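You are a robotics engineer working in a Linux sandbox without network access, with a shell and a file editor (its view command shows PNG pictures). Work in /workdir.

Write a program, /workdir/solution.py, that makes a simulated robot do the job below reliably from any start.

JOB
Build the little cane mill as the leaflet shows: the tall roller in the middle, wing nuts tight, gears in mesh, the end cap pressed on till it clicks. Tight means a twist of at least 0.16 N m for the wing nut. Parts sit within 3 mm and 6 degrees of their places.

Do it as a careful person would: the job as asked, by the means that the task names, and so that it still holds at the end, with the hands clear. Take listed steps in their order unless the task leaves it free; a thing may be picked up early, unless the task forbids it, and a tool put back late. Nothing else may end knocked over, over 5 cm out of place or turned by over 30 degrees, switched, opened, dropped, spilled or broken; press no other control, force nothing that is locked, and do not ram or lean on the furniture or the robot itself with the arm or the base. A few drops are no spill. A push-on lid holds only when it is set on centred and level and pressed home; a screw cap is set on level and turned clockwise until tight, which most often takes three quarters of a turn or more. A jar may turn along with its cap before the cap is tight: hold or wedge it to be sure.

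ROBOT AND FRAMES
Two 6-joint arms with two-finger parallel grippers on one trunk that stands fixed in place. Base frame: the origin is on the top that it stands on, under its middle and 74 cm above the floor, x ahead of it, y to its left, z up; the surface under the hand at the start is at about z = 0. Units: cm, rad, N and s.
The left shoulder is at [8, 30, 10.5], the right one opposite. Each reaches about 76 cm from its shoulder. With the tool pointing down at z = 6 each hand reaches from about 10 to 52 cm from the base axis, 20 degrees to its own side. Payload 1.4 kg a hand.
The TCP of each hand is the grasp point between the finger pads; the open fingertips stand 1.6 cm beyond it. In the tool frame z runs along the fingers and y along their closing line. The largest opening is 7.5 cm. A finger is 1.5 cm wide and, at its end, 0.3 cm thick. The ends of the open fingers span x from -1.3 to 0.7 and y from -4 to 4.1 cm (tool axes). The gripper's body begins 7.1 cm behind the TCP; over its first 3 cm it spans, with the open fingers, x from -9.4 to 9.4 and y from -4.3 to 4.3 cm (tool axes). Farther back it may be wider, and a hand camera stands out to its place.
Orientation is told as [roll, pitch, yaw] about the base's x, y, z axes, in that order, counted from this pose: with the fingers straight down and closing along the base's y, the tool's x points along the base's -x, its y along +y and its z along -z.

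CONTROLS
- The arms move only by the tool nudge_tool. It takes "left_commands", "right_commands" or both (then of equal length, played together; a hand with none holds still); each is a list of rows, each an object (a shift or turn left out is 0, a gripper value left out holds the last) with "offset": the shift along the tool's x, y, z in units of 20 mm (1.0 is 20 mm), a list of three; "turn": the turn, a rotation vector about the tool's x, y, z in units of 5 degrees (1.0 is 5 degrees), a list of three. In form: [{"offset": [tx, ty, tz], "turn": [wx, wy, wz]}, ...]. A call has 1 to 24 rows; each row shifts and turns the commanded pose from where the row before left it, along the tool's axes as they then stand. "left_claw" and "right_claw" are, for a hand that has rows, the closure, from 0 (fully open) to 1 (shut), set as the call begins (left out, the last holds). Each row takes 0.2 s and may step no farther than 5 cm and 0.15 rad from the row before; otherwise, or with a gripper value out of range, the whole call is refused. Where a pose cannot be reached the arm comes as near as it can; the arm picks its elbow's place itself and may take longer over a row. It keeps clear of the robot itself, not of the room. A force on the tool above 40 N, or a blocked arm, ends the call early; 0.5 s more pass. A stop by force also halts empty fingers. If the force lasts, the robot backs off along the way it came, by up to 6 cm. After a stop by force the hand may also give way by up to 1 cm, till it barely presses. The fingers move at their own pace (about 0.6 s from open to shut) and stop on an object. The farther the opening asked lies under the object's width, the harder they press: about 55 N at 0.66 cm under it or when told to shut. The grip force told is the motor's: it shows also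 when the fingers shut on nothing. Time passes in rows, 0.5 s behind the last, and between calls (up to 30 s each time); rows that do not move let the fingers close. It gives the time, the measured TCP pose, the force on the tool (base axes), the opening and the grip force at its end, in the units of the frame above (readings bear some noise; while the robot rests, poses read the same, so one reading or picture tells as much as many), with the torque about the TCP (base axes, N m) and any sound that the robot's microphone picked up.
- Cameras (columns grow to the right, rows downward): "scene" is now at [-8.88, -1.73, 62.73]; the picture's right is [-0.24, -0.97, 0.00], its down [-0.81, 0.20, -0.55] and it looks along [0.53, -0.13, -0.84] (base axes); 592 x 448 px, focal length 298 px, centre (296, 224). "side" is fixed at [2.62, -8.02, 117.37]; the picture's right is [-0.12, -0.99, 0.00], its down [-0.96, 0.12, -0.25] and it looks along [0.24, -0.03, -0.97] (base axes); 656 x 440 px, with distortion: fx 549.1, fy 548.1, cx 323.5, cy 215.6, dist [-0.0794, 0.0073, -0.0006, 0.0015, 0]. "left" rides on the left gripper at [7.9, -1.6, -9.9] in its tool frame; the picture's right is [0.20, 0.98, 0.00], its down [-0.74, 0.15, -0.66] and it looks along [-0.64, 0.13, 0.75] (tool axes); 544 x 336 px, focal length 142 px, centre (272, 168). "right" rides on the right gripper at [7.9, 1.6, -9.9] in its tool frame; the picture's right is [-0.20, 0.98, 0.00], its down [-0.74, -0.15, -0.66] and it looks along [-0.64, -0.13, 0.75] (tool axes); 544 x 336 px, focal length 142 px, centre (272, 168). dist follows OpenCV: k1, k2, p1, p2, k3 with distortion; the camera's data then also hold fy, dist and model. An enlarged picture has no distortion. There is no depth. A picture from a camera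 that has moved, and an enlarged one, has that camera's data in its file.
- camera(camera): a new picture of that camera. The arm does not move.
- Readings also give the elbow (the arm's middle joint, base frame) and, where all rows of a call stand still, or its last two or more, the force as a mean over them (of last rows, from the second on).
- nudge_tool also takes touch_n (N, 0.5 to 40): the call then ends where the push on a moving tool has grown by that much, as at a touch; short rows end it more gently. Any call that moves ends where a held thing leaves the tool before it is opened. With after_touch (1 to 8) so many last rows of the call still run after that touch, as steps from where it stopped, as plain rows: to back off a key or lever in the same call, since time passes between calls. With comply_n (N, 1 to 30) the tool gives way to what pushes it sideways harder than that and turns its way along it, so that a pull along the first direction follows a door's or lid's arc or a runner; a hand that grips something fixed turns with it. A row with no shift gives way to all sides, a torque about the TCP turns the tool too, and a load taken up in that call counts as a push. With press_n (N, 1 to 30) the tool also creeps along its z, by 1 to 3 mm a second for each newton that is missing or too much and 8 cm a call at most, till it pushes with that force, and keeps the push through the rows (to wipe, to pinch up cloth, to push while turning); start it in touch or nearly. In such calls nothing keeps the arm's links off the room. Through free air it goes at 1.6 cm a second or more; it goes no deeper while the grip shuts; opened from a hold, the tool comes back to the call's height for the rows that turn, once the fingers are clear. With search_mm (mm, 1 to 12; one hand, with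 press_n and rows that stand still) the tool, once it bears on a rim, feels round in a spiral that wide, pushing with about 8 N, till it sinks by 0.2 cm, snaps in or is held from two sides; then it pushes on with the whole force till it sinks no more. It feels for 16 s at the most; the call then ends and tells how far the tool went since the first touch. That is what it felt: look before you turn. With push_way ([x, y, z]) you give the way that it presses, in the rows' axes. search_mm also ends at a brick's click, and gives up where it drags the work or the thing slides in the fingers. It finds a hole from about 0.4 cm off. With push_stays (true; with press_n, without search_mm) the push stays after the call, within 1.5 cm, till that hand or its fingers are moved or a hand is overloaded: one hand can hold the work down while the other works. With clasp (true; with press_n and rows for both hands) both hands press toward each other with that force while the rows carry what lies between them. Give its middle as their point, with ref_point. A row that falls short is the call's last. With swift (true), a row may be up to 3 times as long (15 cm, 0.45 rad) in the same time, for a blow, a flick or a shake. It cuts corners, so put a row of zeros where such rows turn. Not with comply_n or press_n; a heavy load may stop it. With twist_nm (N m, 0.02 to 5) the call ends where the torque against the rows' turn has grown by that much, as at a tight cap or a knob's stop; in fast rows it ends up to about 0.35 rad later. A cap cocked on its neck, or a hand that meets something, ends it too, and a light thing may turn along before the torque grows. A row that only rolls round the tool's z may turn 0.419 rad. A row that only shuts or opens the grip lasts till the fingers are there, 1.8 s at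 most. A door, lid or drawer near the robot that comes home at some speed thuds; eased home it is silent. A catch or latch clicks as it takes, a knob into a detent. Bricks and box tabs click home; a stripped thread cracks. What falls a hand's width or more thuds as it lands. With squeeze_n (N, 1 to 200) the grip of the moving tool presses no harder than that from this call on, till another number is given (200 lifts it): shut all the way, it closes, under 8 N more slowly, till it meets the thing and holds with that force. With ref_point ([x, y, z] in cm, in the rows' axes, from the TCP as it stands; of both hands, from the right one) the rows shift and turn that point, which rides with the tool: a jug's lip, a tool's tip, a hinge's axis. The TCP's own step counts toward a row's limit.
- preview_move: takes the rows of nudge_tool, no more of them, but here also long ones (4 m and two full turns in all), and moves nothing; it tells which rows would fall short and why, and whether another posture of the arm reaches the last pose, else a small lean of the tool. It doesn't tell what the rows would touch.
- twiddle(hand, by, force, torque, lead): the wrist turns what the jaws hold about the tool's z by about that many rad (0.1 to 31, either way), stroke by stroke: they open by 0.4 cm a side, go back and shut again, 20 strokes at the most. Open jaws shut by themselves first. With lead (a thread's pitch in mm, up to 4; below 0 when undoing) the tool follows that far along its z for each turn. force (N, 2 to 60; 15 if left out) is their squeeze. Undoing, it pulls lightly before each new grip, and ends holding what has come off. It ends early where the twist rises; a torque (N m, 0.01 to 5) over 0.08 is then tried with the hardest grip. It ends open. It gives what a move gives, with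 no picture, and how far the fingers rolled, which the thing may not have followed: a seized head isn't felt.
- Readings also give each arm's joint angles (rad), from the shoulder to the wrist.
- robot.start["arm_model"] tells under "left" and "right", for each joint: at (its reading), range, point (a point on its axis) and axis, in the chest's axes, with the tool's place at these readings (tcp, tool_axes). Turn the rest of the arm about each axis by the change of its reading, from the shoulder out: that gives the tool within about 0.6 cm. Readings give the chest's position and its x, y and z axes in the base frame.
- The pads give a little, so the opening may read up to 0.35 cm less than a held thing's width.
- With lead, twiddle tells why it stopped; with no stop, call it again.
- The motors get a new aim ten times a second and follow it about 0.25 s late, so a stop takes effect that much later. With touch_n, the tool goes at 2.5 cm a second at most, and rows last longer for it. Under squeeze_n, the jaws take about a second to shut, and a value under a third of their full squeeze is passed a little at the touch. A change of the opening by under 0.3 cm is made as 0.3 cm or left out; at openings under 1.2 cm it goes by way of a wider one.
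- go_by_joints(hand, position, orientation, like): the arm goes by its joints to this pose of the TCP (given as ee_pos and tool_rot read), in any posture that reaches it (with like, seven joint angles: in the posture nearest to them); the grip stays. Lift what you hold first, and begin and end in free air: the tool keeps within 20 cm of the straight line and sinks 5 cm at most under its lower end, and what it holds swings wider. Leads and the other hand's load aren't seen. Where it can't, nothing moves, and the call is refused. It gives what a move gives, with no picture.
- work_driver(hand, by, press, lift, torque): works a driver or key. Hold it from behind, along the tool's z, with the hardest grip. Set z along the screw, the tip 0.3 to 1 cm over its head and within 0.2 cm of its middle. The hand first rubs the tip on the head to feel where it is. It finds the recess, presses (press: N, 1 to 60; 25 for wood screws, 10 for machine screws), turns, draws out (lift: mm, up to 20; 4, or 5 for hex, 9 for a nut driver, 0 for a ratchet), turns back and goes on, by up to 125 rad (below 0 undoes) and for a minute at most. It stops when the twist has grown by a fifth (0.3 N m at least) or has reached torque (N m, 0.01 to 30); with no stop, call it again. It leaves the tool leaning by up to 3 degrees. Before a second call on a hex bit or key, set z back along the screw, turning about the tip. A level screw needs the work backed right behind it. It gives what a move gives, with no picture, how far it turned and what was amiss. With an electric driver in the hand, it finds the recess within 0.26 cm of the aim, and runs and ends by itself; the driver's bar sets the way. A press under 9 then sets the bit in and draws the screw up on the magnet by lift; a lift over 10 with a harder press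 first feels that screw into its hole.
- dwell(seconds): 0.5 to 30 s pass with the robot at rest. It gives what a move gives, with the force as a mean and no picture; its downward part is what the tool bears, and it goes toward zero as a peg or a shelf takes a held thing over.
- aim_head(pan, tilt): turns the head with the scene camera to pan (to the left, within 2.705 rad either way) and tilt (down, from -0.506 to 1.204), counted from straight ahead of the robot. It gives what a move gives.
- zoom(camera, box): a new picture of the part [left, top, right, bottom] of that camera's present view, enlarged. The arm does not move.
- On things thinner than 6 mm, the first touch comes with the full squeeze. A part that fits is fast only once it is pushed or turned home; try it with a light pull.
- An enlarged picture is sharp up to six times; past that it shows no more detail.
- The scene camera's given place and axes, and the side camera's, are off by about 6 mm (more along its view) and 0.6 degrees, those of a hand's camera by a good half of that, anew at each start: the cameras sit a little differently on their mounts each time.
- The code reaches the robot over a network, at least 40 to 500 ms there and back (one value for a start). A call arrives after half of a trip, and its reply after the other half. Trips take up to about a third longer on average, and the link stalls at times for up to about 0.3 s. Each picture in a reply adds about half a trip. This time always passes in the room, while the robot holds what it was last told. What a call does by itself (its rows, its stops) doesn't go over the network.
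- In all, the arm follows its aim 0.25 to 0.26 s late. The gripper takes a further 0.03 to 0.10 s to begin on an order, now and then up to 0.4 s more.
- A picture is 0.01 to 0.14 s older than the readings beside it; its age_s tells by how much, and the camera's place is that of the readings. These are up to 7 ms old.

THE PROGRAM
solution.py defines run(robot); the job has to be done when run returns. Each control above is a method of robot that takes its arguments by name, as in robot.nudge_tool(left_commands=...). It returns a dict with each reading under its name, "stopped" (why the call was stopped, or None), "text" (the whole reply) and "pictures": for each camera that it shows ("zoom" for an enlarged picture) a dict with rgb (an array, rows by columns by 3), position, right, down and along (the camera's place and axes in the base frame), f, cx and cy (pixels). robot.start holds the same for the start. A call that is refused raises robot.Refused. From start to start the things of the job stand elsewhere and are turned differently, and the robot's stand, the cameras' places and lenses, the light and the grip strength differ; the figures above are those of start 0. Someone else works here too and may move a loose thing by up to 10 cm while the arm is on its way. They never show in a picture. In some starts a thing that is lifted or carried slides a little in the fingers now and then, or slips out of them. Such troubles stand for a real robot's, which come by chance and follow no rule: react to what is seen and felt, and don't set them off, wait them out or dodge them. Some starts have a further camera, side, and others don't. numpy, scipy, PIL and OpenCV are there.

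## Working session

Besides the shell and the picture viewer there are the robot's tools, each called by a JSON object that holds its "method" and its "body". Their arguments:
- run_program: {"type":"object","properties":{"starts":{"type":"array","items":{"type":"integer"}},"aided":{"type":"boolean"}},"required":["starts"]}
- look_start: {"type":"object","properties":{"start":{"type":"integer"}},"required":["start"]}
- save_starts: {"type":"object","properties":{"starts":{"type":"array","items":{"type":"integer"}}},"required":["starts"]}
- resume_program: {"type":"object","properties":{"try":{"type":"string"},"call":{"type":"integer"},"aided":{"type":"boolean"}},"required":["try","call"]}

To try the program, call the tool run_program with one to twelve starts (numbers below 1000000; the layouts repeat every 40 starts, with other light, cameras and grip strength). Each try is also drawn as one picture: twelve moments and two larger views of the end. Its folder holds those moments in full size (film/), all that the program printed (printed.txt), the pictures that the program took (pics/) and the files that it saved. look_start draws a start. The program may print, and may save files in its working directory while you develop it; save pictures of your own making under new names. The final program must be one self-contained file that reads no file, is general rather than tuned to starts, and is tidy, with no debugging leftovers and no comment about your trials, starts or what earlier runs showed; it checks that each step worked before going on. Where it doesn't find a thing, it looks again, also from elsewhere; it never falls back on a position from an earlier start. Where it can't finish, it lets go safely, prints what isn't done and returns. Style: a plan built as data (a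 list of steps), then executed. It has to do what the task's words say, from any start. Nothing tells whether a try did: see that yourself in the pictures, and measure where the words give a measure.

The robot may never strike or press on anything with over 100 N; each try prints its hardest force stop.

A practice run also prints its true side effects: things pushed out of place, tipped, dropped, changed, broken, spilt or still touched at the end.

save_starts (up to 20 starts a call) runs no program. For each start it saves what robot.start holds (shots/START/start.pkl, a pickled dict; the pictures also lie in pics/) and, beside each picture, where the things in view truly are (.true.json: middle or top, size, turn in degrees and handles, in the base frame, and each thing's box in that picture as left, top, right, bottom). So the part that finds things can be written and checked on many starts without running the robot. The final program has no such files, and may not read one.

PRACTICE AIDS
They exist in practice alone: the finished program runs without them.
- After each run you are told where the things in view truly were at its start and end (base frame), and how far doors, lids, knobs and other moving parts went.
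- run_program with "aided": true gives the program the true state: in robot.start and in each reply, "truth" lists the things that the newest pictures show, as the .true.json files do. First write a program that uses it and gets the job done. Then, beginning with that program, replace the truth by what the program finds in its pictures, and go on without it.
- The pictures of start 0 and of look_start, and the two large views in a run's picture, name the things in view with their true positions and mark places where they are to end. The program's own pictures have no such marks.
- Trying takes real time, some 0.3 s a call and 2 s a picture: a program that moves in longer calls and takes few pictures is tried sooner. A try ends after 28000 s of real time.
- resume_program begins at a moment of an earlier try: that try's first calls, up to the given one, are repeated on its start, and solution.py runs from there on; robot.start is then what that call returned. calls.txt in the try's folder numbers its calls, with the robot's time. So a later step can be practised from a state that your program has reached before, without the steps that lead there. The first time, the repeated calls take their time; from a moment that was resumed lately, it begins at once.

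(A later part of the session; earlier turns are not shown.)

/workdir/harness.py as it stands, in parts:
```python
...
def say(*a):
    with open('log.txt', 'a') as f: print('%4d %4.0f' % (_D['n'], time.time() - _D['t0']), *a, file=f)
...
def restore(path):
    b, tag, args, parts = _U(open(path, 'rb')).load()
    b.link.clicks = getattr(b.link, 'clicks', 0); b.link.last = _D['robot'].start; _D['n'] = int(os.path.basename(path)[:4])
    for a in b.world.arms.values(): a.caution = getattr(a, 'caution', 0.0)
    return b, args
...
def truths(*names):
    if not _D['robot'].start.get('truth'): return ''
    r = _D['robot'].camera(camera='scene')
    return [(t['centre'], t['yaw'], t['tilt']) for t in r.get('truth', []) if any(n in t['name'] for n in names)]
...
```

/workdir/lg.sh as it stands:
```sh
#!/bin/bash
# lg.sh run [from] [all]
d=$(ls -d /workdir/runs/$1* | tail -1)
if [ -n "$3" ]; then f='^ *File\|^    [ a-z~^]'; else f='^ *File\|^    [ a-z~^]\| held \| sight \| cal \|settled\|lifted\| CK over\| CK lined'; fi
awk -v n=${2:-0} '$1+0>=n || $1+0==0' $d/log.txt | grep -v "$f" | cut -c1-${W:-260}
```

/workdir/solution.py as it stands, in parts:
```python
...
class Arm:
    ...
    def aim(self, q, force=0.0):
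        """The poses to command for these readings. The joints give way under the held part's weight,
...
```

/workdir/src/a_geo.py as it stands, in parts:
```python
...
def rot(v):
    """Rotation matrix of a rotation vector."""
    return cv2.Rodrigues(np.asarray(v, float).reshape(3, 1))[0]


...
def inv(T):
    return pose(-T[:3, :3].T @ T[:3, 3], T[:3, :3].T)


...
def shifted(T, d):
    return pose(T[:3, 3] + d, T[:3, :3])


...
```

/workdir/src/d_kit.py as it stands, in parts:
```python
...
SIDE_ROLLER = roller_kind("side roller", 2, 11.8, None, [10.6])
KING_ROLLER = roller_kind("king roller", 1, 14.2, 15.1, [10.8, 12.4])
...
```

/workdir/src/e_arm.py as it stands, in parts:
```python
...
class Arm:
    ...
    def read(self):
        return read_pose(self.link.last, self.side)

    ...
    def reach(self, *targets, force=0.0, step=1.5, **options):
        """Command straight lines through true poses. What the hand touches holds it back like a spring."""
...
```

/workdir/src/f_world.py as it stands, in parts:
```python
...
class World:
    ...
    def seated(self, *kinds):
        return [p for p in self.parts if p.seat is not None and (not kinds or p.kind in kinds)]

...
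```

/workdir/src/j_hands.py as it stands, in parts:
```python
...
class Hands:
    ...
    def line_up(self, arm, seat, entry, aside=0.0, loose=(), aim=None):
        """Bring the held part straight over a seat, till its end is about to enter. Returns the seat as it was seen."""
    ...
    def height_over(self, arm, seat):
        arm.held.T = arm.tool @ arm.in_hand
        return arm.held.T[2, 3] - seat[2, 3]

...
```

```bash
cd /workdir && for d in runs/04[1-4]*; do echo -n "$d: "; awk '/CK step put on the bridge/{f=1} /CK step start the right/{f=0} f' $d/log.txt | python3 -c "
import sys,re
out=[];last=None
for l in sys.stdin:
    if 'CK lined' in l:
        if last is not None: out.append(last)
        out.append('|'+l.split()[0]); last=None
    m=re.search(r'down (\d+) \[(.*?)\]',l)
    if m: last='%s(%s)'%(m.group(2).split()[2],m.group(1))
out.append(str(last)); print(*out)"; done; cat exp/x.py | head -30
```

```text
runs/041_start106: None
runs/041_start110: None
runs/041_start117: None
runs/041_start80: None
runs/041_start81: |535 0.11(0) |549 0.19(6)
runs/041_start82: None
runs/041_start83: |485 -0.05(0) |498 0.01(3)
runs/041_start89: |472 0.12(0) |485 0.13(3)
runs/042_start124: |587 -0.11(0) |600 0.28(12)
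runs/042_start125: |539 -0.06(0) |547 0.2(6)
runs/042_start126: -0.04(3) |553 0.23(0) |566 0.08(3)
runs/042_start131: |755 -0.14(0) |769 0.58(12) |788 -0.06(3)
runs/042_start133: |693 0.24(12) |751 6.24(3) |834 6.71(0) |917 5.64(6) |1000 -0.15(3) |1216 -0.02(0) |1231 0.21(3)
runs/042_start135: |576 -0.02(0) |584 -0.02(3)
runs/042_start138: None
runs/042_start158: |542 -0.08(0) |561 0.12(3)
runs/043_start20: None
runs/044_start166: |619 -0.04(0) |632 0.(3)
runs/044_start171: None
runs/044_start173: |613 -0.08(0) |625 0.36(12) |644 0.26(12) |711 0.24(0) |754 3.28(3)
runs/044_start175: |744 -0.2(0) |752 0.8(12) |771 0.71(12) |790 0.04(3)
runs/044_start178: |710 0.1(0) |723 0.01(3)
runs/044_start183: |652 0.2(0) |665 0.02(3)
runs/044_start194: |575 0.11(0) |589 0.89(12) |607 0.31(12) |626 0.39(12) |647 0.82(12) |665 -0.01(3)
runs/044_start195: None
def experiment(robot):
    b = Hands(robot); b.clear_the_view()
    out = []; rng = np.random.default_rng(5)
    side = 'right'; arm = b.world.arms[side]
    for opening in (0.5, 2.4, 4.8, 6.0, 7.5):
        arm.set_opening(opening); arm.set_opening(opening); q0 = arm.q; n = len(out)
        while len(out) < n + 260:
            a = rng.uniform(-1.5, 1.5); u = np.array([math.cos(a), math.sin(a), 0])
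            R = rot(rng.normal(0, .33, 3) * (1, 1, 0)) @ rot(Z * rng.uniform(-4, 4)) @ TOOL_DOWN
            z = rng.uniform(1.6, 8.0)
            Ts = np.array([pose(ARM_BASE[side] * (1, 1, 0) + u * r + Z * z, R) for r in np.r_[22, 19, np.arange(17, 6, -0.7)]])
            Q, room = joints_for(side, Ts); k = np.argmax(np.r_[room, -1] < 0.03)
            if k < 9 or R[2, 2] > -0.5: continue
            Q = Q[:k]; mid = np.array([Q[0, 0], 0, 1.3, .5, 0, 0])
            if body_clearance(side, Q).min() > 1.5: continue
            Q = np.vstack([np.linspace(q0, mid, 5)[1:], np.linspace(mid, Q[0], 3)[1:-1], Q])
            try: r = robot.preview_move(**{side + '_commands': rows_through([arm.read(), *chain(side, Q)[2]])})
            except robot.Refused as e: r = dict(text='REFUSED ' + str(e))
            out.append((side, Q, r['text'], arm.opening))
    pickle.dump(out, open('self.pkl', 'wb'))
```

```bash
cd /workdir && cat > exp/x.py <<'E'
def experiment(robot):
    ck = open('/workdir/exp/ck.txt').read().split()[0]
    b, (side, seat, ledges) = restore(ck); arm = b.world.arms[side]; rng = np.random.default_rng(3)
    def go(*offs, **k):
        r = arm.reach(*[shifted(seat, o) @ inv(arm.in_hand) for o in offs], step=0.4, **k); h = b.height_over(arm, seat)
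        return h, r[side + '_ft_force'][2]
    def ring(a, r): return r * rot(Z * a) @ X
    def hops():
        for k in range(1, 9):
            o = ring(2.4 * k, 0.2)
            h, f = go(o + 1.25 * Z, o + 1.25 * Z, o + 0.8 * Z, o + 0.35 * Z); say('    hop', k, arm.held.T[:3, 3] - seat[:3, 3], f)
            if h < 0.55: return k
    def circle():
        for k in range(1, 5):
            h, f = go(*[ring(a, 0.15 + 0.1 * k) + 0.45 * Z for a in np.linspace(0, 2 * math.pi, 9)], 0.35 * Z); say('    circle', k, arm.held.T[:3, 3] - seat[:3, 3], f)
            if h < 0.55: return k
    def helix():
        for k in range(1, 5):
            h, f = go(1.3 * Z, *[ring(2.1 * i + k, 0.3) + (1.1 - 0.05 * i) * Z for i in range(15)], 0.35 * Z); say('    helix', k, arm.held.T[:3, 3] - seat[:3, 3], f)
            if h < 0.55: return k
    strategies = [circle, hops, helix]; n = 0
    rollers = b.world.seated(KING_ROLLER, SIDE_ROLLER)
    for trial in range(14):
        arm.sent = arm.aim(arm.q)
        go(2.6 * Z); go(1.3 * Z); h, f = go(0.35 * Z); say('trial', trial, arm.held.T[:3, 3] - seat[:3, 3], f)
        if h > 0.55:
            s = strategies[n % 3]; n += 1; say('  ->', s.__name__, s())
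        h, f = go(0.0 * Z); say('  end', arm.held.T[:3, 3] - seat[:3, 3], f, truths('bridge', 'roller'))
        go(1.0 * Z, 2.0 * Z); go(2.0 * Z + ring(rng.uniform(0, 7), 0.6)); go(2.0 * Z, 3.5 * Z)
        b.line_up(arm, seat, ledges[0], 0.0, rollers)
E
echo /workdir/runs/044_start194/ck/0589.pkl > exp/ck.txt; python3 build.py dev exp/x.py
```

```text
2908 lines
```

{"method": "resume_program", "body": {"try": "044_start194", "call": 589, "aided": true}}

```text
start 194: the program ran to its end; ended at 835 s after 183 calls; force stops 0; side effects: mill bridge is still touched; picture: runs/045_start194/film.png
truly, at the start (base frame, cm): bronze bush middle [29.1, 34.1, 2.4], turned -49.0 degrees; side roller middle [41.9, 35.5, 7.1], turned 97.0 degrees; iron gear middle [41.5, -27.0, 2.4], turned -90.0 degrees; bronze bush middle [36.6, 29.6, 2.4], turned 38.0 degrees; king roller middle [41.5, 13.0, 8.9], turned -90.0 degrees; iron gear middle [43.5, -40.5, 2.4], turned 157.0 degrees; bronze bush middle [27.8, 10.6, 2.4], turned 170.0 degrees; side roller middle [47.4, 22.7, 7.1], turned -147.0 degrees; iron gear middle [34.3, -49.2, 2.4], turned 61.0 degrees; spacer tube middle [22.0, 21.0, 5.0], turned -90.0 degrees; spacer tube middle [22.0, 13.0, 5.0], turned -90.0 degrees; bridge plate middle [42.5, -7.0, 2.5], turned -90.0 degrees; mill crank middle [38.8, -33.4, 4.7], turned -1.0 degrees; wing nut middle [13.1, -20.5, 1.1], turned 54.0 degrees; wing nut middle [11.9, -42.1, 0.9], turned 84.0 degrees; end cap middle [21.6, -46.7, 2.0], turned 145.0 degrees
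truly, at the end (base frame, cm): bronze bush middle [27.5, -6.9, 3.5], turned -121.0 degrees; side roller middle [27.5, -11.9, 8.5], turned -8.0 degrees; iron gear middle [41.5, -27.0, 2.4], turned -90.0 degrees; bronze bush middle [27.5, -2.0, 3.5], turned 11.0 degrees; king roller middle [27.5, -7.0, 10.2], turned -121.0 degrees; iron gear middle [43.5, -40.5, 2.4], turned 157.0 degrees; bronze bush middle [27.5, -12.0, 3.5], turned 180.0 degrees; side roller middle [27.5, -2.0, 8.5], turned 138.0 degrees; iron gear middle [34.3, -49.2, 2.4], turned 61.0 degrees; spacer tube middle [27.6, 3.8, 7.6], turned -118.0 degrees; spacer tube middle [27.5, -17.8, 7.6], turned -135.0 degrees; bridge plate middle [27.5, -7.0, 15.3], turned -90.0 degrees; mill crank middle [38.8, -33.4, 4.7], turned -1.0 degrees; wing nut middle [13.1, -20.5, 1.1], turned 54.0 degrees; wing nut middle [11.9, -42.1, 0.9], turned 84.0 degrees; end cap middle [21.6, -46.7, 2.0], turned 145.0 degrees
```

```bash
cd /workdir && W=250 ./lg.sh 045 | grep -v " off "
```

```text
 592   11 trial 0 [-0.01  0.07  0.45] -0.3
 594   17   end [-0.04  0.11  0.19] 1.2 [([27.4, -11.9, 8.5], -8.0, 0), ([27.5, -7.0, 10.2], -121.0, 0), ([27.5, -2.0, 8.5], 138.0, 0), ([27.5, -6.9, 11.9], -90.0, 1)]
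 609   52 trial 1 [-0.07 -0.01  0.37] -1.4
 611   56   end [-0.06 -0.    0.11] 0.3 [([27.4, -11.9, 8.5], -8.0, 0), ([27.5, -7.0, 10.2], -121.0, 0), ([27.5, -2.0, 8.5], 138.0, 0), ([27.5, -7.0, 11.9], -90.0, 1)]
 621   85 trial 2 [-0.09 -0.03  0.4 ] -1.7
 623   90   end [-0.07 -0.06  0.12] 3.0 [([27.4, -11.9, 8.5], -8.0, 0), ([27.5, -7.0, 10.2], -121.0, 0), ([27.5, -2.0, 8.5], 138.0, 0), ([27.5, -7.0, 11.8], -90.0, 1)]
 633  118 trial 3 [ 0.02 -0.04  0.39] -2.5
 635  122   end [ 0.01 -0.06  0.11] 1.1 [([27.5, -11.9, 8.5], -8.0, 0), ([27.5, -7.0, 10.2], -121.0, 0), ([27.5, -2.0, 8.5], 138.0, 0), ([27.5, -7.0, 11.8], -90.0, 1)]
 645  151 trial 4 [ 0.08 -0.08  0.41] -1.0
 647  156   end [0.01 0.07 0.16] 1.2 [([27.5, -11.9, 8.5], -8.0, 0), ([27.5, -7.0, 10.2], -121.0, 0), ([27.5, -2.0, 8.5], 138.0, 0), ([27.5, -6.9, 11.9], -90.0, 1)]
 663  181 trial 5 [-0.05 -0.05  0.33] -1.8
 665  185   end [ 0.   -0.01  0.09] 1.1 [([27.5, -11.9, 8.5], -8.0, 0), ([27.5, -7.0, 10.2], -121.0, 0), ([27.5, -2.0, 8.5], 138.0, 0), ([27.5, -7.0, 11.8], -90.0, 1)]
 675  215 trial 6 [-0.09  0.04  0.38] -0.9
 677  219   end [-0.11  0.05  0.12] 2.0 [([27.5, -11.9, 8.5], -8.0, 0), ([27.5, -7.0, 10.2], -121.0, 0), ([27.5, -2.0, 8.5], 138.0, 0), ([27.5, -7.0, 11.8], -90.0, 1)]
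 687  247 trial 7 [-0.05 -0.03  0.46] -1.5
 689  252   end [-0.06  0.02  0.12] -0.9 [([27.5, -11.9, 8.5], -8.0, 0), ([27.5, -7.0, 10.2], -121.0, 0), ([27.5, -2.0, 8.5], 138.0, 0), ([27.5, -7.0, 11.8], -90.0, 1)]
 699  271 trial 8 [-0.03 -0.02  0.45] -1.3
 701  275   end [-0.06 -0.04  0.14] -0.3 [([27.5, -11.9, 8.5], -8.0, 0), ([27.5, -7.0, 10.2], -121.0, 0), ([27.5, -2.0, 8.5], 138.0, 0), ([27.5, -7.0, 11.8], -90.0, 1)]
 711  299 trial 9 [-0.07  0.06  0.62] 6.4
 712  310     circle 1 [-0.08  0.07  0.63] 6.7
 713  323     circle 2 [-0.08  0.07  0.63] 4.0
 714  336     circle 3 [-0.07  0.09  0.63] 4.7
 715  359     circle 4 [-0.08  0.09  0.63] 3.6
 715  359   -> circle None
 717  366   end [-0.08  0.07  0.57] 10.4 [([27.5, -11.9, 8.5], -8.0, 0), ([27.5, -7.0, 10.2], -121.0, 0), ([27.5, -2.0, 8.5], 138.0, 0), ([27.6, -6.9, 11.8], -90.0, 0)]
 727  390 trial 10 [-0.   -0.1   0.28] -1.6
 729  394   end [0.01 0.03 0.12] 5.1 [([27.5, -11.9, 8.5], -8.0, 0), ([27.5, -7.0, 10.2], -121.0, 0), ([27.5, -2.0, 8.5], 138.0, 0), ([27.6, -6.9, 11.8], -90.0, 1)]
 739  422 trial 11 [-0.1   0.03  0.39] -0.3
 741  428   end [-0.08  0.04  0.09] 2.3 [([27.5, -11.9, 8.5], -8.0, 0), ([27.5, -7.0, 10.2], -121.0, 0), ([27.5, -2.0, 8.5], 138.0, 0), ([27.6, -7.0, 11.8], -90.0, 1)]
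 751  455 trial 12 [ 0.07 -0.09  0.32] -1.9
 753  461   end [ 0.08 -0.05  0.09] 2.2 [([27.5, -11.9, 8.5], -8.0, 0), ([27.5, -7.0, 10.2], -121.0, 0), ([27.5, -2.0, 8.5], 138.0, 0), ([27.6, -7.0, 11.8], -90.0, 1)]
 763  495 trial 13 [-0.03 -0.01  0.44] -1.8
 765  501   end [-0.01  0.02  0.15] -0.6 [([27.5, -11.9, 8.5], -8.0, 0), ([27.5, -7.0, 10.2], -121.0, 0), ([27.5, -2.0, 8.5], 138.0, 0), ([27.6, -7.0, 11.8], -90.0, 1)]
 772  521 END
```

```bash
cd /workdir && W=250 ./lg.sh 045 690 all | head -28; sed -n '/^70[0-9] \|^71[0-9] /p' runs/045_start194/moves.txt | cut -c1-250 | head -20
```

```text
 696  267 held bridge [0.63 0.53] [0.59 0.66 0.76 0.57] [167, 308, 421, 135] place [ 0. -0. -0.] [ 0.01 -0.   -0.  ] tool [0.   0.02 0.03] 0.0
 696  267   off [-0.01  0.04  0.36] [0.18 0.16 0.04]
 699  271 trial 8 [-0.03 -0.02  0.45] -1.3
 701  275   end [-0.06 -0.04  0.14] -0.3 [([27.5, -11.9, 8.5], -8.0, 0), ([27.5, -7.0, 10.2], -121.0, 0), ([27.5, -2.0, 8.5], 138.0, 0), ([27.5, -7.0, 11.8], -90.0, 1)]
 708  289 held bridge [0.65 0.53] [0.61 0.67 0.77 0.59] [169, 308, 421, 135] place [ 0.  0. -0.] [ 0.12 -0.07 -0.01] tool [ 0.06 -0.08 -0.02] 0.1
 708  289   off [ 0.01 -0.02  0.5 ] [-0.35 -0.18 -0.2 ]
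 711  299 trial 9 [-0.07  0.06  0.62] 6.4
 712  310     circle 1 [-0.08  0.07  0.63] 6.7
 713  323     circle 2 [-0.08  0.07  0.63] 4.0
 714  336     circle 3 [-0.07  0.09  0.63] 4.7
 715  359     circle 4 [-0.08  0.09  0.63] 3.6
 715  359   -> circle None
 717  366   end [-0.08  0.07  0.57] 10.4 [([27.5, -11.9, 8.5], -8.0, 0), ([27.5, -7.0, 10.2], -121.0, 0), ([27.5, -2.0, 8.5], 138.0, 0), ([27.6, -6.9, 11.8], -90.0, 0)]
 724  386 held bridge [0.61 0.55] [0.59 0.62 0.75 0.64] [212, 307, 434, 133] place [ 0.26 -0.    0.48] [ 0.49 -0.01 -0.07] tool [-0.02 -0.    0.01] 0.1
 724  386   off [ 0.03 -0.04 -0.12] [ 0.46 -0.12  0.04]
 727  390 trial 10 [-0.   -0.1   0.28] -1.6
 729  394   end [0.01 0.03 0.12] 5.1 [([27.5, -11.9, 8.5], -8.0, 0), ([27.5, -7.0, 10.2], -121.0, 0), ([27.5, -2.0, 8.5], 138.0, 0), ([27.6, -6.9, 11.8], -90.0, 1)]
 736  406 held bridge [0.6  0.55] [0.54 0.63 0.76 0.58] [158, 307, 440, 135] place [-0.01  0.    0.01] [-0.21  0.1   0.03] tool [-0.02  0.05 -0.02] 0.4
 736  406   off [-0.05 -0.02  0.28] [-0.25  0.28  0.17]
 739  422 trial 11 [-0.1   0.03  0.39] -0.3
 741  428   end [-0.08  0.04  0.09] 2.3 [([27.5, -11.9, 8.5], -8.0, 0), ([27.5, -7.0, 10.2], -121.0, 0), ([27.5, -2.0, 8.5], 138.0, 0), ([27.6, -7.0, 11.8], -90.0, 1)]
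 748  447 held bridge [0.61 0.53] [0.57 0.63 0.76 0.6 ] [160, 307, 432, 134] place [-0.01  0.    0.02] [0.08 0.15 0.02] tool [ 0.07 -0.05  0.01] 0.3
 748  447   off [-0.01 -0.05  0.37] [-0.01 -0.02 -0.02]
 751  455 trial 12 [ 0.07 -0.09  0.32] -1.9
 753  461   end [ 0.08 -0.05  0.09] 2.2 [([27.5, -11.9, 8.5], -8.0, 0), ([27.5, -7.0, 10.2], -121.0, 0), ([27.5, -2.0, 8.5], 138.0, 0), ([27.6, -7.0, 11.8], -90.0, 1)]
 760  478 held bridge [0.58 0.53] [0.54 0.6  0.77 0.58] [159, 306, 442, 135] place [ 0.01 -0.    0.01] [ 0.13 -0.16  0.  ] tool [-0.05  0.05  0.03] 0.3
 760  478   off [-0.1   0.    0.32] [ 0.19 -0.08 -0.11]
 763  495 trial 13 [-0.03 -0.01  0.44] -1.8
700 nudge_tool {'right_commands': 2} | 
702 nudge_tool {'right_commands': 6} | 
703 nudge_tool {'right_commands': 2} | 
704 nudge_tool {'right_commands': 6} | 
709 nudge_tool {'right_commands': 3} | 
710 nudge_tool {'right_commands': 4} | 
711 nudge_tool {'right_commands': 3} | 
712 nudge_tool {'right_commands': 10} | 
713 nudge_tool {'right_commands': 11} | 
714 nudge_tool {'right_commands': 12} | 
715 nudge_tool {'right_commands': 20} | 
716 nudge_tool {'right_commands': 2} | 
718 nudge_tool {'right_commands': 6} | 
719 nudge_tool {'right_commands': 2} | 
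```

```bash
cd /workdir && for r in 044_start173:625 044_start175:752 042_start131:769 042_start124:600; do W=120 ./lg.sh ${r%:*} ${r#*:} all | grep " down " | head -7; echo; done; cat > exp/x.py <<'E'
def experiment(robot):
    ck, which = open('/workdir/exp/ck.txt').read().split()
    b, (side, seat, ledges) = restore(ck); arm = b.world.arms[side]; rng = np.random.default_rng(3)
    def go(*offs, **k):
        r = arm.reach(*[shifted(seat, o) @ inv(arm.in_hand) for o in offs], step=0.4, **k); h = b.height_over(arm, seat)
        return h, r[side + '_ft_force'][2]
    def ring(a, r): return r * rot(Z * a) @ X
    def hops():
        for k in range(1, 13):
            o = ring(2.4 * k, 0.2)
            h, f = go(o + 1.3 * Z, o + 1.3 * Z, o + 0.8 * Z, o + 0.35 * Z); say('    hop', k, arm.held.T[:3, 3] - seat[:3, 3], f)
            if h < 0.55: return k
    def circle():
        for k in range(1, 6):
            h, f = go(*[ring(a, 0.15 + 0.15 * k) + 0.45 * Z for a in np.linspace(0, 2 * math.pi, 9)], 0.35 * Z); say('    circle', k, arm.held.T[:3, 3] - seat[:3, 3], f)
            if h < 0.55: return k
    def helix():
        for k in range(1, 5):
            h, f = go(1.3 * Z, *[ring(2.1 * i + k, 0.3) + (1.1 - 0.05 * i) * Z for i in range(15)], 0.35 * Z); say('    helix', k, arm.held.T[:3, 3] - seat[:3, 3], f)
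            if h < 0.55: return k
    arm.sent = arm.aim(arm.q); say('start', b.height_over(arm, seat), truths('bridge', 'roller'))
    say('  ->', which, locals()[which]())
    h, f = go(0.0 * Z); say('  end', arm.held.T[:3, 3] - seat[:3, 3], f, truths('bridge', 'roller'))
E
echo /workdir/runs/044_start194/ck/0589.pkl circle > exp/ck.txt; python3 build.py dev exp/x.py
```

```text
 626 1433    down 0 [0.06 0.   2.82] [ 0.17 -0.08  0.31] [1.9, 0.3, -1.4] 
 627 1436    down 0 [ 0.03 -0.07  2.26] [ 0.06 -0.07  0.31] [2.3, 0.3, -0.6] 
 628 1440    down 0 [ 0.02 -0.06  1.05] [ 0.23 -0.07  0.42] [1.9, 0.0, -0.2] 
 629 1447    down 0 [-0.   -0.01  0.42] [ 0.27 -0.54  0.36] [0.2, -0.9, 15.3] 
 630 1453    down 3 [ 0.03 -0.08  0.46] [ 0.23 -0.28  0.32] [0.9, -0.2, 10.3] 
 631 1458    down 6 [ 0.   -0.05  0.43] [ 0.17 -0.07  0.42] [-1.8, 0.1, 10.0] 
 632 1464    down 9 [ 0.01 -0.05  0.39] [0.06 0.08 0.33] [-2.1, -1.2, 13.7] 

 753 1623    down 0 [ 0.01 -0.03  2.8 ] [-0.03 -0.16 -0.1 ] [1.9, 1.1, -2.4] 
 754 1627    down 0 [ 0.05 -0.01  2.42] [-0.03 -0.16  0.02] [-0.5, -0.6, -1.9] 
 755 1633    down 0 [ 0.06 -0.04  1.21] [-0.03 -0.16  0.02] [-2.5, -1.2, -2.7] 
 756 1640    down 0 [-0.04  0.19  0.9 ] [ 1.41 -0.53  0.46] [-0.7, -5.7, 14.4] 
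 757 1647    down 3 [-0.03  0.15  1.01] [ 0.77 -0.29  0.37] [-0.5, -3.9, 1.2] 
 758 1655    down 6 [-0.02  0.06  0.94] [ 0.37 -0.31  0.37] [0.0, -2.2, 4.2] 
 759 1662    down 9 [ 0.03 -0.06  0.84] [ 0.27 -0.47  0.19] [-2.6, -0.3, 9.0] 

 770 2077    down 0 [0.03 0.04 2.83] [-0.   -0.11  0.04] [0.2, 0.4, -1.9] 
 771 2079    down 0 [-0.02  0.11  2.19] [-0.   -0.12  0.1 ] [2.5, -1.2, -1.8] 
 772 2086    down 0 [0.05 0.04 1.  ] [ 0.12 -0.27  0.04] [3.6, -0.5, 3.1] 
 773 2092    down 0 [-0.05  0.16  0.85] [ 1.5  -0.7   0.58] [-0.9, -9.3, 19.4] 
 774 2100    down 3 [-0.01  0.08  0.92] [ 1.1  -0.23  0.44] [0.9, -4.0, 5.7] 
 775 2108    down 6 [-0.02 -0.    0.84] [ 0.52 -0.2   0.29] [-3.5, -2.9, 5.4] 
 776 2116    down 9 [-0.03 -0.02  0.75] [ 0.29 -0.47  0.3 ] [-1.8, -4.2, 12.8] 

 601 1537    down 0 [0.02 0.06 2.81] [ 0.11  0.02 -0.11] [1.1, 0.9, -2.6] 
 602 1540    down 0 [0.03 0.02 2.3 ] [ 0.11  0.07 -0.2 ] [3.2, 1.6, -1.2] 
 603 1544    down 0 [0.03 0.   1.15] [ 0.    0.16 -0.26] [1.8, 1.6, -0.5] 
 604 1551    down 0 [-0.03  0.04  0.45] [ 0.53 -0.17 -0.21] [1.8, -1.7, 6.9] 
 605 1556    down 0 [-0.03  0.04  0.44] [ 0.53 -0.27 -0.15] [1.6, -0.9, 7.9] 
 606 1562    down 3 [ 0.02 -0.01  0.45] [ 0.12 -0.18 -0.11] [-2.3, -4.0, 2.6] 
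 607 1568    down 6 [ 0.13 -0.13  0.42] [ 0.01 -0.18 -0.35] [0.9, 1.2, 9.1] 

2901 lines
```

{"method": "resume_program", "body": {"try": "044_start194", "call": 593, "aided": true}}

```text
start 194: the program ran to its end; ended at 693 s after 8 calls; force stops 0; side effects: mill bridge is still touched; picture: runs/046_start194/film.png
truly, at the start (base frame, cm): bronze bush middle [29.1, 34.1, 2.4], turned -49.0 degrees; side roller middle [41.9, 35.5, 7.1], turned 97.0 degrees; iron gear middle [41.5, -27.0, 2.4], turned -90.0 degrees; bronze bush middle [36.6, 29.6, 2.4], turned 38.0 degrees; king roller middle [41.5, 13.0, 8.9], turned -90.0 degrees; iron gear middle [43.5, -40.5, 2.4], turned 157.0 degrees; bronze bush middle [27.8, 10.6, 2.4], turned 170.0 degrees; side roller middle [47.4, 22.7, 7.1], turned -147.0 degrees; iron gear middle [34.3, -49.2, 2.4], turned 61.0 degrees; spacer tube middle [22.0, 21.0, 5.0], turned -90.0 degrees; spacer tube middle [22.0, 13.0, 5.0], turned -90.0 degrees; bridge plate middle [42.5, -7.0, 2.5], turned -90.0 degrees; mill crank middle [38.8, -33.4, 4.7], turned -1.0 degrees; wing nut middle [13.1, -20.5, 1.1], turned 54.0 degrees; wing nut middle [11.9, -42.1, 0.9], turned 84.0 degrees; end cap middle [21.6, -46.7, 2.0], turned 145.0 degrees
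truly, at the end (base frame, cm): side roller middle [27.5, -11.9, 8.5], turned -8.0 degrees; iron gear middle [41.5, -27.0, 2.4], turned -90.0 degrees; king roller middle [27.5, -6.9, 10.2], turned -121.0 degrees; iron gear middle [43.5, -40.5, 2.4], turned 157.0 degrees; side roller middle [27.5, -1.9, 8.5], turned 138.0 degrees; iron gear middle [34.3, -49.2, 2.4], turned 61.0 degrees; spacer tube middle [27.6, 3.8, 7.6], turned -118.0 degrees; spacer tube middle [27.6, -17.8, 7.6], turned -135.0 degrees; bridge plate middle [27.6, -6.9, 12.8], turned -90.0 degrees; mill crank middle [38.8, -33.3, 4.7], turned -1.0 degrees; wing nut middle [13.1, -20.5, 1.1], turned 54.0 degrees; wing nut middle [11.9, -42.1, 0.9], turned 84.0 degrees; end cap middle [21.6, -46.7, 2.0], turned 145.0 degrees; mill foot middle [26.3, -7.0, 7.7], turned -90.0 degrees; mill board middle [31.5, -7.0, 1.7], turned -90.0 degrees; mill leaflet middle [59.0, -7.0, 13.3], turned -90.0 degrees
```

```bash
cd /workdir && W=250 ./lg.sh 046; echo /workdir/runs/044_start194/ck/0589.pkl hops > exp/ck.txt
```

```text
 590    1 start 0.9521982490093759 [([27.4, -11.9, 8.5], -8.0, 0), ([27.5, -7.0, 10.2], -121.0, 0), ([27.5, -2.0, 8.5], 138.0, 0), ([27.6, -7.0, 12.8], -90.0, 0)]
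 591   18     circle 1 [-0.11  0.19  0.71] 20.3
 592   34     circle 2 [-0.11  0.21  0.76] 20.6
 593   58     circle 3 [-0.12  0.24  0.7 ] 20.1
 594   87     circle 4 [-0.12  0.24  0.72] 19.9
 595  115     circle 5 [-0.13  0.26  0.75] 19.7
 595  115   -> circle None
 597  122   end [-0.1   0.27  0.45] 24.9 [([27.5, -11.9, 8.5], -8.0, 0), ([27.5, -6.9, 10.2], -121.0, 0), ([27.5, -1.9, 8.5], 138.0, 0), ([27.6, -6.9, 12.8], -90.0, 0)]
 597  122 END
```

{"method": "resume_program", "body": {"try": "044_start194", "call": 593, "aided": true}}

```text
start 194: the program ran to its end; ended at 699 s after 15 calls; force stops 0; side effects: mill bridge is still touched; picture: runs/047_start194/film.png
truly, at the start (base frame, cm): bronze bush middle [29.1, 34.1, 2.4], turned -49.0 degrees; side roller middle [41.9, 35.5, 7.1], turned 97.0 degrees; iron gear middle [41.5, -27.0, 2.4], turned -90.0 degrees; bronze bush middle [36.6, 29.6, 2.4], turned 38.0 degrees; king roller middle [41.5, 13.0, 8.9], turned -90.0 degrees; iron gear middle [43.5, -40.5, 2.4], turned 157.0 degrees; bronze bush middle [27.8, 10.6, 2.4], turned 170.0 degrees; side roller middle [47.4, 22.7, 7.1], turned -147.0 degrees; iron gear middle [34.3, -49.2, 2.4], turned 61.0 degrees; spacer tube middle [22.0, 21.0, 5.0], turned -90.0 degrees; spacer tube middle [22.0, 13.0, 5.0], turned -90.0 degrees; bridge plate middle [42.5, -7.0, 2.5], turned -90.0 degrees; mill crank middle [38.8, -33.4, 4.7], turned -1.0 degrees; wing nut middle [13.1, -20.5, 1.1], turned 54.0 degrees; wing nut middle [11.9, -42.1, 0.9], turned 84.0 degrees; end cap middle [21.6, -46.7, 2.0], turned 145.0 degrees
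truly, at the end (base frame, cm): side roller middle [27.5, -11.9, 8.5], turned -8.0 degrees; iron gear middle [41.5, -27.0, 2.4], turned -90.0 degrees; king roller middle [27.5, -6.9, 10.2], turned -121.0 degrees; iron gear middle [43.5, -40.5, 2.4], turned 157.0 degrees; side roller middle [27.5, -1.9, 8.5], turned 138.0 degrees; iron gear middle [34.3, -49.2, 2.4], turned 61.0 degrees; spacer tube middle [27.6, 3.8, 7.6], turned -118.0 degrees; spacer tube middle [27.6, -17.8, 7.6], turned -135.0 degrees; bridge plate middle [27.6, -6.9, 12.8], turned -90.0 degrees; mill crank middle [38.8, -33.3, 4.7], turned -1.0 degrees; wing nut middle [13.1, -20.5, 1.1], turned 54.0 degrees; wing nut middle [11.9, -42.1, 0.9], turned 84.0 degrees; end cap middle [21.6, -46.7, 2.0], turned 145.0 degrees; mill foot middle [26.3, -7.0, 7.7], turned -90.0 degrees; mill board middle [31.5, -7.0, 1.7], turned -90.0 degrees; mill leaflet middle [59.0, -7.0, 13.3], turned -90.0 degrees
```

```bash
cd /workdir && W=250 ./lg.sh 047; echo /workdir/runs/044_start194/ck/0589.pkl helix > exp/ck.txt
```

```text
 590    1 start 0.9521982490093759 [([27.4, -11.9, 8.5], -8.0, 0), ([27.5, -7.0, 10.2], -121.0, 0), ([27.5, -2.0, 8.5], 138.0, 0), ([27.6, -7.0, 12.8], -90.0, 0)]
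 591   12     hop 1 [-0.12  0.2   0.71] 21.3
 592   26     hop 2 [-0.05  0.15  0.67] 21.7
 593   40     hop 3 [-0.1   0.23  0.67] 21.4
 594   51     hop 4 [-0.12  0.23  0.7 ] 20.9
 595   63     hop 5 [-0.04  0.14  0.76] 20.2
 596   75     hop 6 [-0.11  0.24  0.71] 21.7
 597   85     hop 7 [-0.09  0.22  0.74] 21.3
 598   97     hop 8 [-0.1   0.24  0.7 ] 20.9
 599  110     hop 9 [-0.12  0.26  0.73] 21.9
 600  122     hop 10 [-0.02  0.13  0.79] 21.1
 601  134     hop 11 [-0.08  0.25  0.67] 20.1
 602  145     hop 12 [-0.11  0.24  0.74] 20.1
 602  145   -> hops None
 604  152   end [-0.08  0.22  0.49] 24.6 [([27.5, -11.9, 8.5], -8.0, 0), ([27.5, -6.9, 10.2], -121.0, 0), ([27.5, -1.9, 8.5], 138.0, 0), ([27.6, -6.9, 12.8], -90.0, 0)]
 604  152 END
```

{"method": "resume_program", "body": {"try": "044_start194", "call": 593, "aided": true}}

```text
start 194: the program ran to its end; ended at 704 s after 11 calls; force stops 0; side effects: mill bridge is still touched; picture: runs/048_start194/film.png
truly, at the start (base frame, cm): bronze bush middle [29.1, 34.1, 2.4], turned -49.0 degrees; side roller middle [41.9, 35.5, 7.1], turned 97.0 degrees; iron gear middle [41.5, -27.0, 2.4], turned -90.0 degrees; bronze bush middle [36.6, 29.6, 2.4], turned 38.0 degrees; king roller middle [41.5, 13.0, 8.9], turned -90.0 degrees; iron gear middle [43.5, -40.5, 2.4], turned 157.0 degrees; bronze bush middle [27.8, 10.6, 2.4], turned 170.0 degrees; side roller middle [47.4, 22.7, 7.1], turned -147.0 degrees; iron gear middle [34.3, -49.2, 2.4], turned 61.0 degrees; spacer tube middle [22.0, 21.0, 5.0], turned -90.0 degrees; spacer tube middle [22.0, 13.0, 5.0], turned -90.0 degrees; bridge plate middle [42.5, -7.0, 2.5], turned -90.0 degrees; mill crank middle [38.8, -33.4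, 4.7], turned -1.0 degrees; wing nut middle [13.1, -20.5, 1.1], turned 54.0 degrees; wing nut middle [11.9, -42.1, 0.9], turned 84.0 degrees; end cap middle [21.6, -46.7, 2.0], turned 145.0 degrees
truly, at the end (base frame, cm): side roller middle [27.5, -11.9, 8.5], turned -8.0 degrees; iron gear middle [41.5, -27.0, 2.4], turned -90.0 degrees; king roller middle [27.5, -6.9, 10.2], turned -121.0 degrees; iron gear middle [43.5, -40.5, 2.4], turned 157.0 degrees; side roller middle [27.5, -1.9, 8.5], turned 138.0 degrees; iron gear middle [34.3, -49.2, 2.4], turned 61.0 degrees; spacer tube middle [27.6, 3.8, 7.6], turned -118.0 degrees; spacer tube middle [27.6, -17.8, 7.6], turned -135.0 degrees; bridge plate middle [27.6, -6.9, 12.8], turned -90.0 degrees; mill crank middle [38.8, -33.3, 4.7], turned -1.0 degrees; wing nut middle [13.1, -20.5, 1.1], turned 54.0 degrees; wing nut middle [11.9, -42.1, 0.9], turned 84.0 degrees; end cap middle [21.6, -46.7, 2.0], turned 145.0 degrees; mill foot middle [26.3, -7.0, 7.7], turned -90.0 degrees; mill board middle [31.5, -7.0, 1.7], turned -90.0 degrees; mill leaflet middle [59.0, -7.0, 13.3], turned -90.0 degrees
```

```bash
cd /workdir && W=250 ./lg.sh 048
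```

```text
 590    1 start 0.9521982490093759 [([27.4, -11.9, 8.5], -8.0, 0), ([27.5, -7.0, 10.2], -121.0, 0), ([27.5, -2.0, 8.5], 138.0, 0), ([27.6, -7.0, 12.8], -90.0, 0)]
 592   42     helix 1 [-0.1   0.19  0.74] 19.3
 594   84     helix 2 [-0.1   0.22  0.8 ] 19.5
 596  126     helix 3 [-0.07  0.23  0.8 ] 21.3
 598  170     helix 4 [-0.1   0.23  0.79] 20.6
 598  170   -> helix None
 600  177   end [-0.09  0.26  0.51] 24.1 [([27.5, -11.9, 8.5], -8.0, 0), ([27.5, -6.9, 10.2], -121.0, 0), ([27.5, -1.9, 8.5], 138.0, 0), ([27.6, -6.9, 12.8], -90.0, 0)]
 600  177 END
```

```bash
cd /workdir && sed -i 's|    arm.sent = arm.aim(arm.q); say(.start.|    arm.sent = arm.aim(arm.joints(shifted(seat, 0.1 * Z) @ inv(arm.in_hand))[0]); say("start"|' exp/x.py && sed -i 's/1\.3 \* Z/1.5 * Z/g; s/0\.35 \* Z/0.55 * Z/g; s/0\.45 \* Z/0.7 * Z/; s/h < 0.55/h < 0.75/; s/(1.1 - 0.05 \* i)/(1.3 - 0.05 * i)/' exp/x.py && python3 build.py dev exp/x.py; echo /workdir/runs/044_start194/ck/0589.pkl hops > exp/ck.txt
```

```text
2901 lines
```

{"method": "resume_program", "body": {"try": "044_start194", "call": 593}}

```text
start 194: the program ran to its end; ended at 688 s after 9 calls; force stops 0; side effects: mill bridge is still touched; picture: runs/049_start194/film.png
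truly, at the start (base frame, cm): bronze bush middle [29.1, 34.1, 2.4], turned -49.0 degrees; side roller middle [41.9, 35.5, 7.1], turned 97.0 degrees; iron gear middle [41.5, -27.0, 2.4], turned -90.0 degrees; bronze bush middle [36.6, 29.6, 2.4], turned 38.0 degrees; king roller middle [41.5, 13.0, 8.9], turned -90.0 degrees; iron gear middle [43.5, -40.5, 2.4], turned 157.0 degrees; bronze bush middle [27.8, 10.6, 2.4], turned 170.0 degrees; side roller middle [47.4, 22.7, 7.1], turned -147.0 degrees; iron gear middle [34.3, -49.2, 2.4], turned 61.0 degrees; spacer tube middle [22.0, 21.0, 5.0], turned -90.0 degrees; spacer tube middle [22.0, 13.0, 5.0], turned -90.0 degrees; bridge plate middle [42.5, -7.0, 2.5], turned -90.0 degrees; mill crank middle [38.8, -33.4, 4.7], turned -1.0 degrees; wing nut middle [13.1, -20.5, 1.1], turned 54.0 degrees; wing nut middle [11.9, -42.1, 0.9], turned 84.0 degrees; end cap middle [21.6, -46.7, 2.0], turned 145.0 degrees
truly, at the end (base frame, cm): side roller middle [27.5, -11.9, 8.5], turned -8.0 degrees; iron gear middle [41.5, -27.0, 2.4], turned -90.0 degrees; king roller middle [27.5, -7.0, 10.2], turned -121.0 degrees; iron gear middle [43.5, -40.5, 2.4], turned 157.0 degrees; side roller middle [27.5, -2.0, 8.5], turned 138.0 degrees; iron gear middle [34.3, -49.2, 2.4], turned 61.0 degrees; spacer tube middle [27.6, 3.8, 7.6], turned -118.0 degrees; spacer tube middle [27.5, -17.8, 7.6], turned -135.0 degrees; bridge plate middle [27.5, -7.0, 11.9], turned -90.0 degrees; mill crank middle [38.8, -33.4, 4.7], turned -1.0 degrees; wing nut middle [13.1, -20.5, 1.1], turned 54.0 degrees; wing nut middle [11.9, -42.1, 0.9], turned 84.0 degrees; end cap middle [21.6, -46.7, 2.0], turned 145.0 degrees; mill foot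 middle [26.2, -7.0, 7.7], turned -90.0 degrees; mill board middle [31.5, -7.0, 1.7], turned -90.0 degrees; mill leaflet middle [59.0, -7.0, 13.3], turned -90.0 degrees
```

```bash
cd /workdir && W=250 ./lg.sh 049; echo /workdir/runs/044_start194/ck/0589.pkl helix > exp/ck.txt
```

```text
 589    0 start 0.9521982490093759 
 590   10     hop 1 [-0.13  0.2   1.05] 6.5
 591   20     hop 2 [ 0.04 -0.04  0.89] 1.5
 592   31     hop 3 [-0.09  0.16  0.94] 1.9
 593   37     hop 4 [-0.05  0.1   0.79] -2.2
 594   46     hop 5 [ 0.02 -0.03  0.83] -1.9
 595   56     hop 6 [-0.12  0.23  1.04] 7.6
 596   64     hop 7 [-0.01 -0.01  0.83] -1.1
 597   74     hop 8 [0.04 0.07 0.75] -2.1
 597   74   -> hops 8
 598   77   end [-0.07  0.11  0.24] -1.7 
 598   77 END
```

{"method": "resume_program", "body": {"try": "044_start194", "call": 593}}

```text
start 194: the program ran to its end; ended at 704 s after 9 calls; force stops 0; side effects: mill bridge is still touched; picture: runs/050_start194/film.png
truly, at the start (base frame, cm): bronze bush middle [29.1, 34.1, 2.4], turned -49.0 degrees; side roller middle [41.9, 35.5, 7.1], turned 97.0 degrees; iron gear middle [41.5, -27.0, 2.4], turned -90.0 degrees; bronze bush middle [36.6, 29.6, 2.4], turned 38.0 degrees; king roller middle [41.5, 13.0, 8.9], turned -90.0 degrees; iron gear middle [43.5, -40.5, 2.4], turned 157.0 degrees; bronze bush middle [27.8, 10.6, 2.4], turned 170.0 degrees; side roller middle [47.4, 22.7, 7.1], turned -147.0 degrees; iron gear middle [34.3, -49.2, 2.4], turned 61.0 degrees; spacer tube middle [22.0, 21.0, 5.0], turned -90.0 degrees; spacer tube middle [22.0, 13.0, 5.0], turned -90.0 degrees; bridge plate middle [42.5, -7.0, 2.5], turned -90.0 degrees; mill crank middle [38.8, -33.4, 4.7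], turned -1.0 degrees; wing nut middle [13.1, -20.5, 1.1], turned 54.0 degrees; wing nut middle [11.9, -42.1, 0.9], turned 84.0 degrees; end cap middle [21.6, -46.7, 2.0], turned 145.0 degrees
truly, at the end (base frame, cm): side roller middle [27.5, -11.9, 8.5], turned -8.0 degrees; iron gear middle [41.5, -27.0, 2.4], turned -90.0 degrees; king roller middle [27.5, -7.0, 10.2], turned -121.0 degrees; iron gear middle [43.5, -40.5, 2.4], turned 157.0 degrees; side roller middle [27.5, -2.0, 8.5], turned 138.0 degrees; iron gear middle [34.3, -49.2, 2.4], turned 61.0 degrees; spacer tube middle [27.6, 3.8, 7.6], turned -118.0 degrees; spacer tube middle [27.6, -17.8, 7.6], turned -135.0 degrees; bridge plate middle [27.5, -7.0, 12.0], turned -90.0 degrees; mill crank middle [38.8, -33.4, 4.7], turned -1.0 degrees; wing nut middle [13.1, -20.5, 1.1], turned 54.0 degrees; wing nut middle [11.9, -42.1, 0.9], turned 84.0 degrees; end cap middle [21.6, -46.7, 2.0], turned 145.0 degrees; mill foot middle [26.2, -7.0, 7.7], turned -90.0 degrees; mill board middle [31.5, -7.0, 1.7], turned -90.0 degrees; mill leaflet middle [59.0, -7.0, 13.3], turned -90.0 degrees
```

```bash
cd /workdir && W=250 ./lg.sh 050
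```

```text
 589    0 start 0.9521982490093759 
 591   34     helix 1 [-0.08  0.09  0.85] -1.9
 593   65     helix 2 [-0.11  0.09  0.83] -0.3
 595   92     helix 3 [-0.15  0.11  0.82] -1.3
 597  121     helix 4 [-0.09  0.03  0.8 ] -5.0
 597  121   -> helix None
 598  123   end [-0.03  0.02  0.3 ] -2.4 
 598  123 END
```

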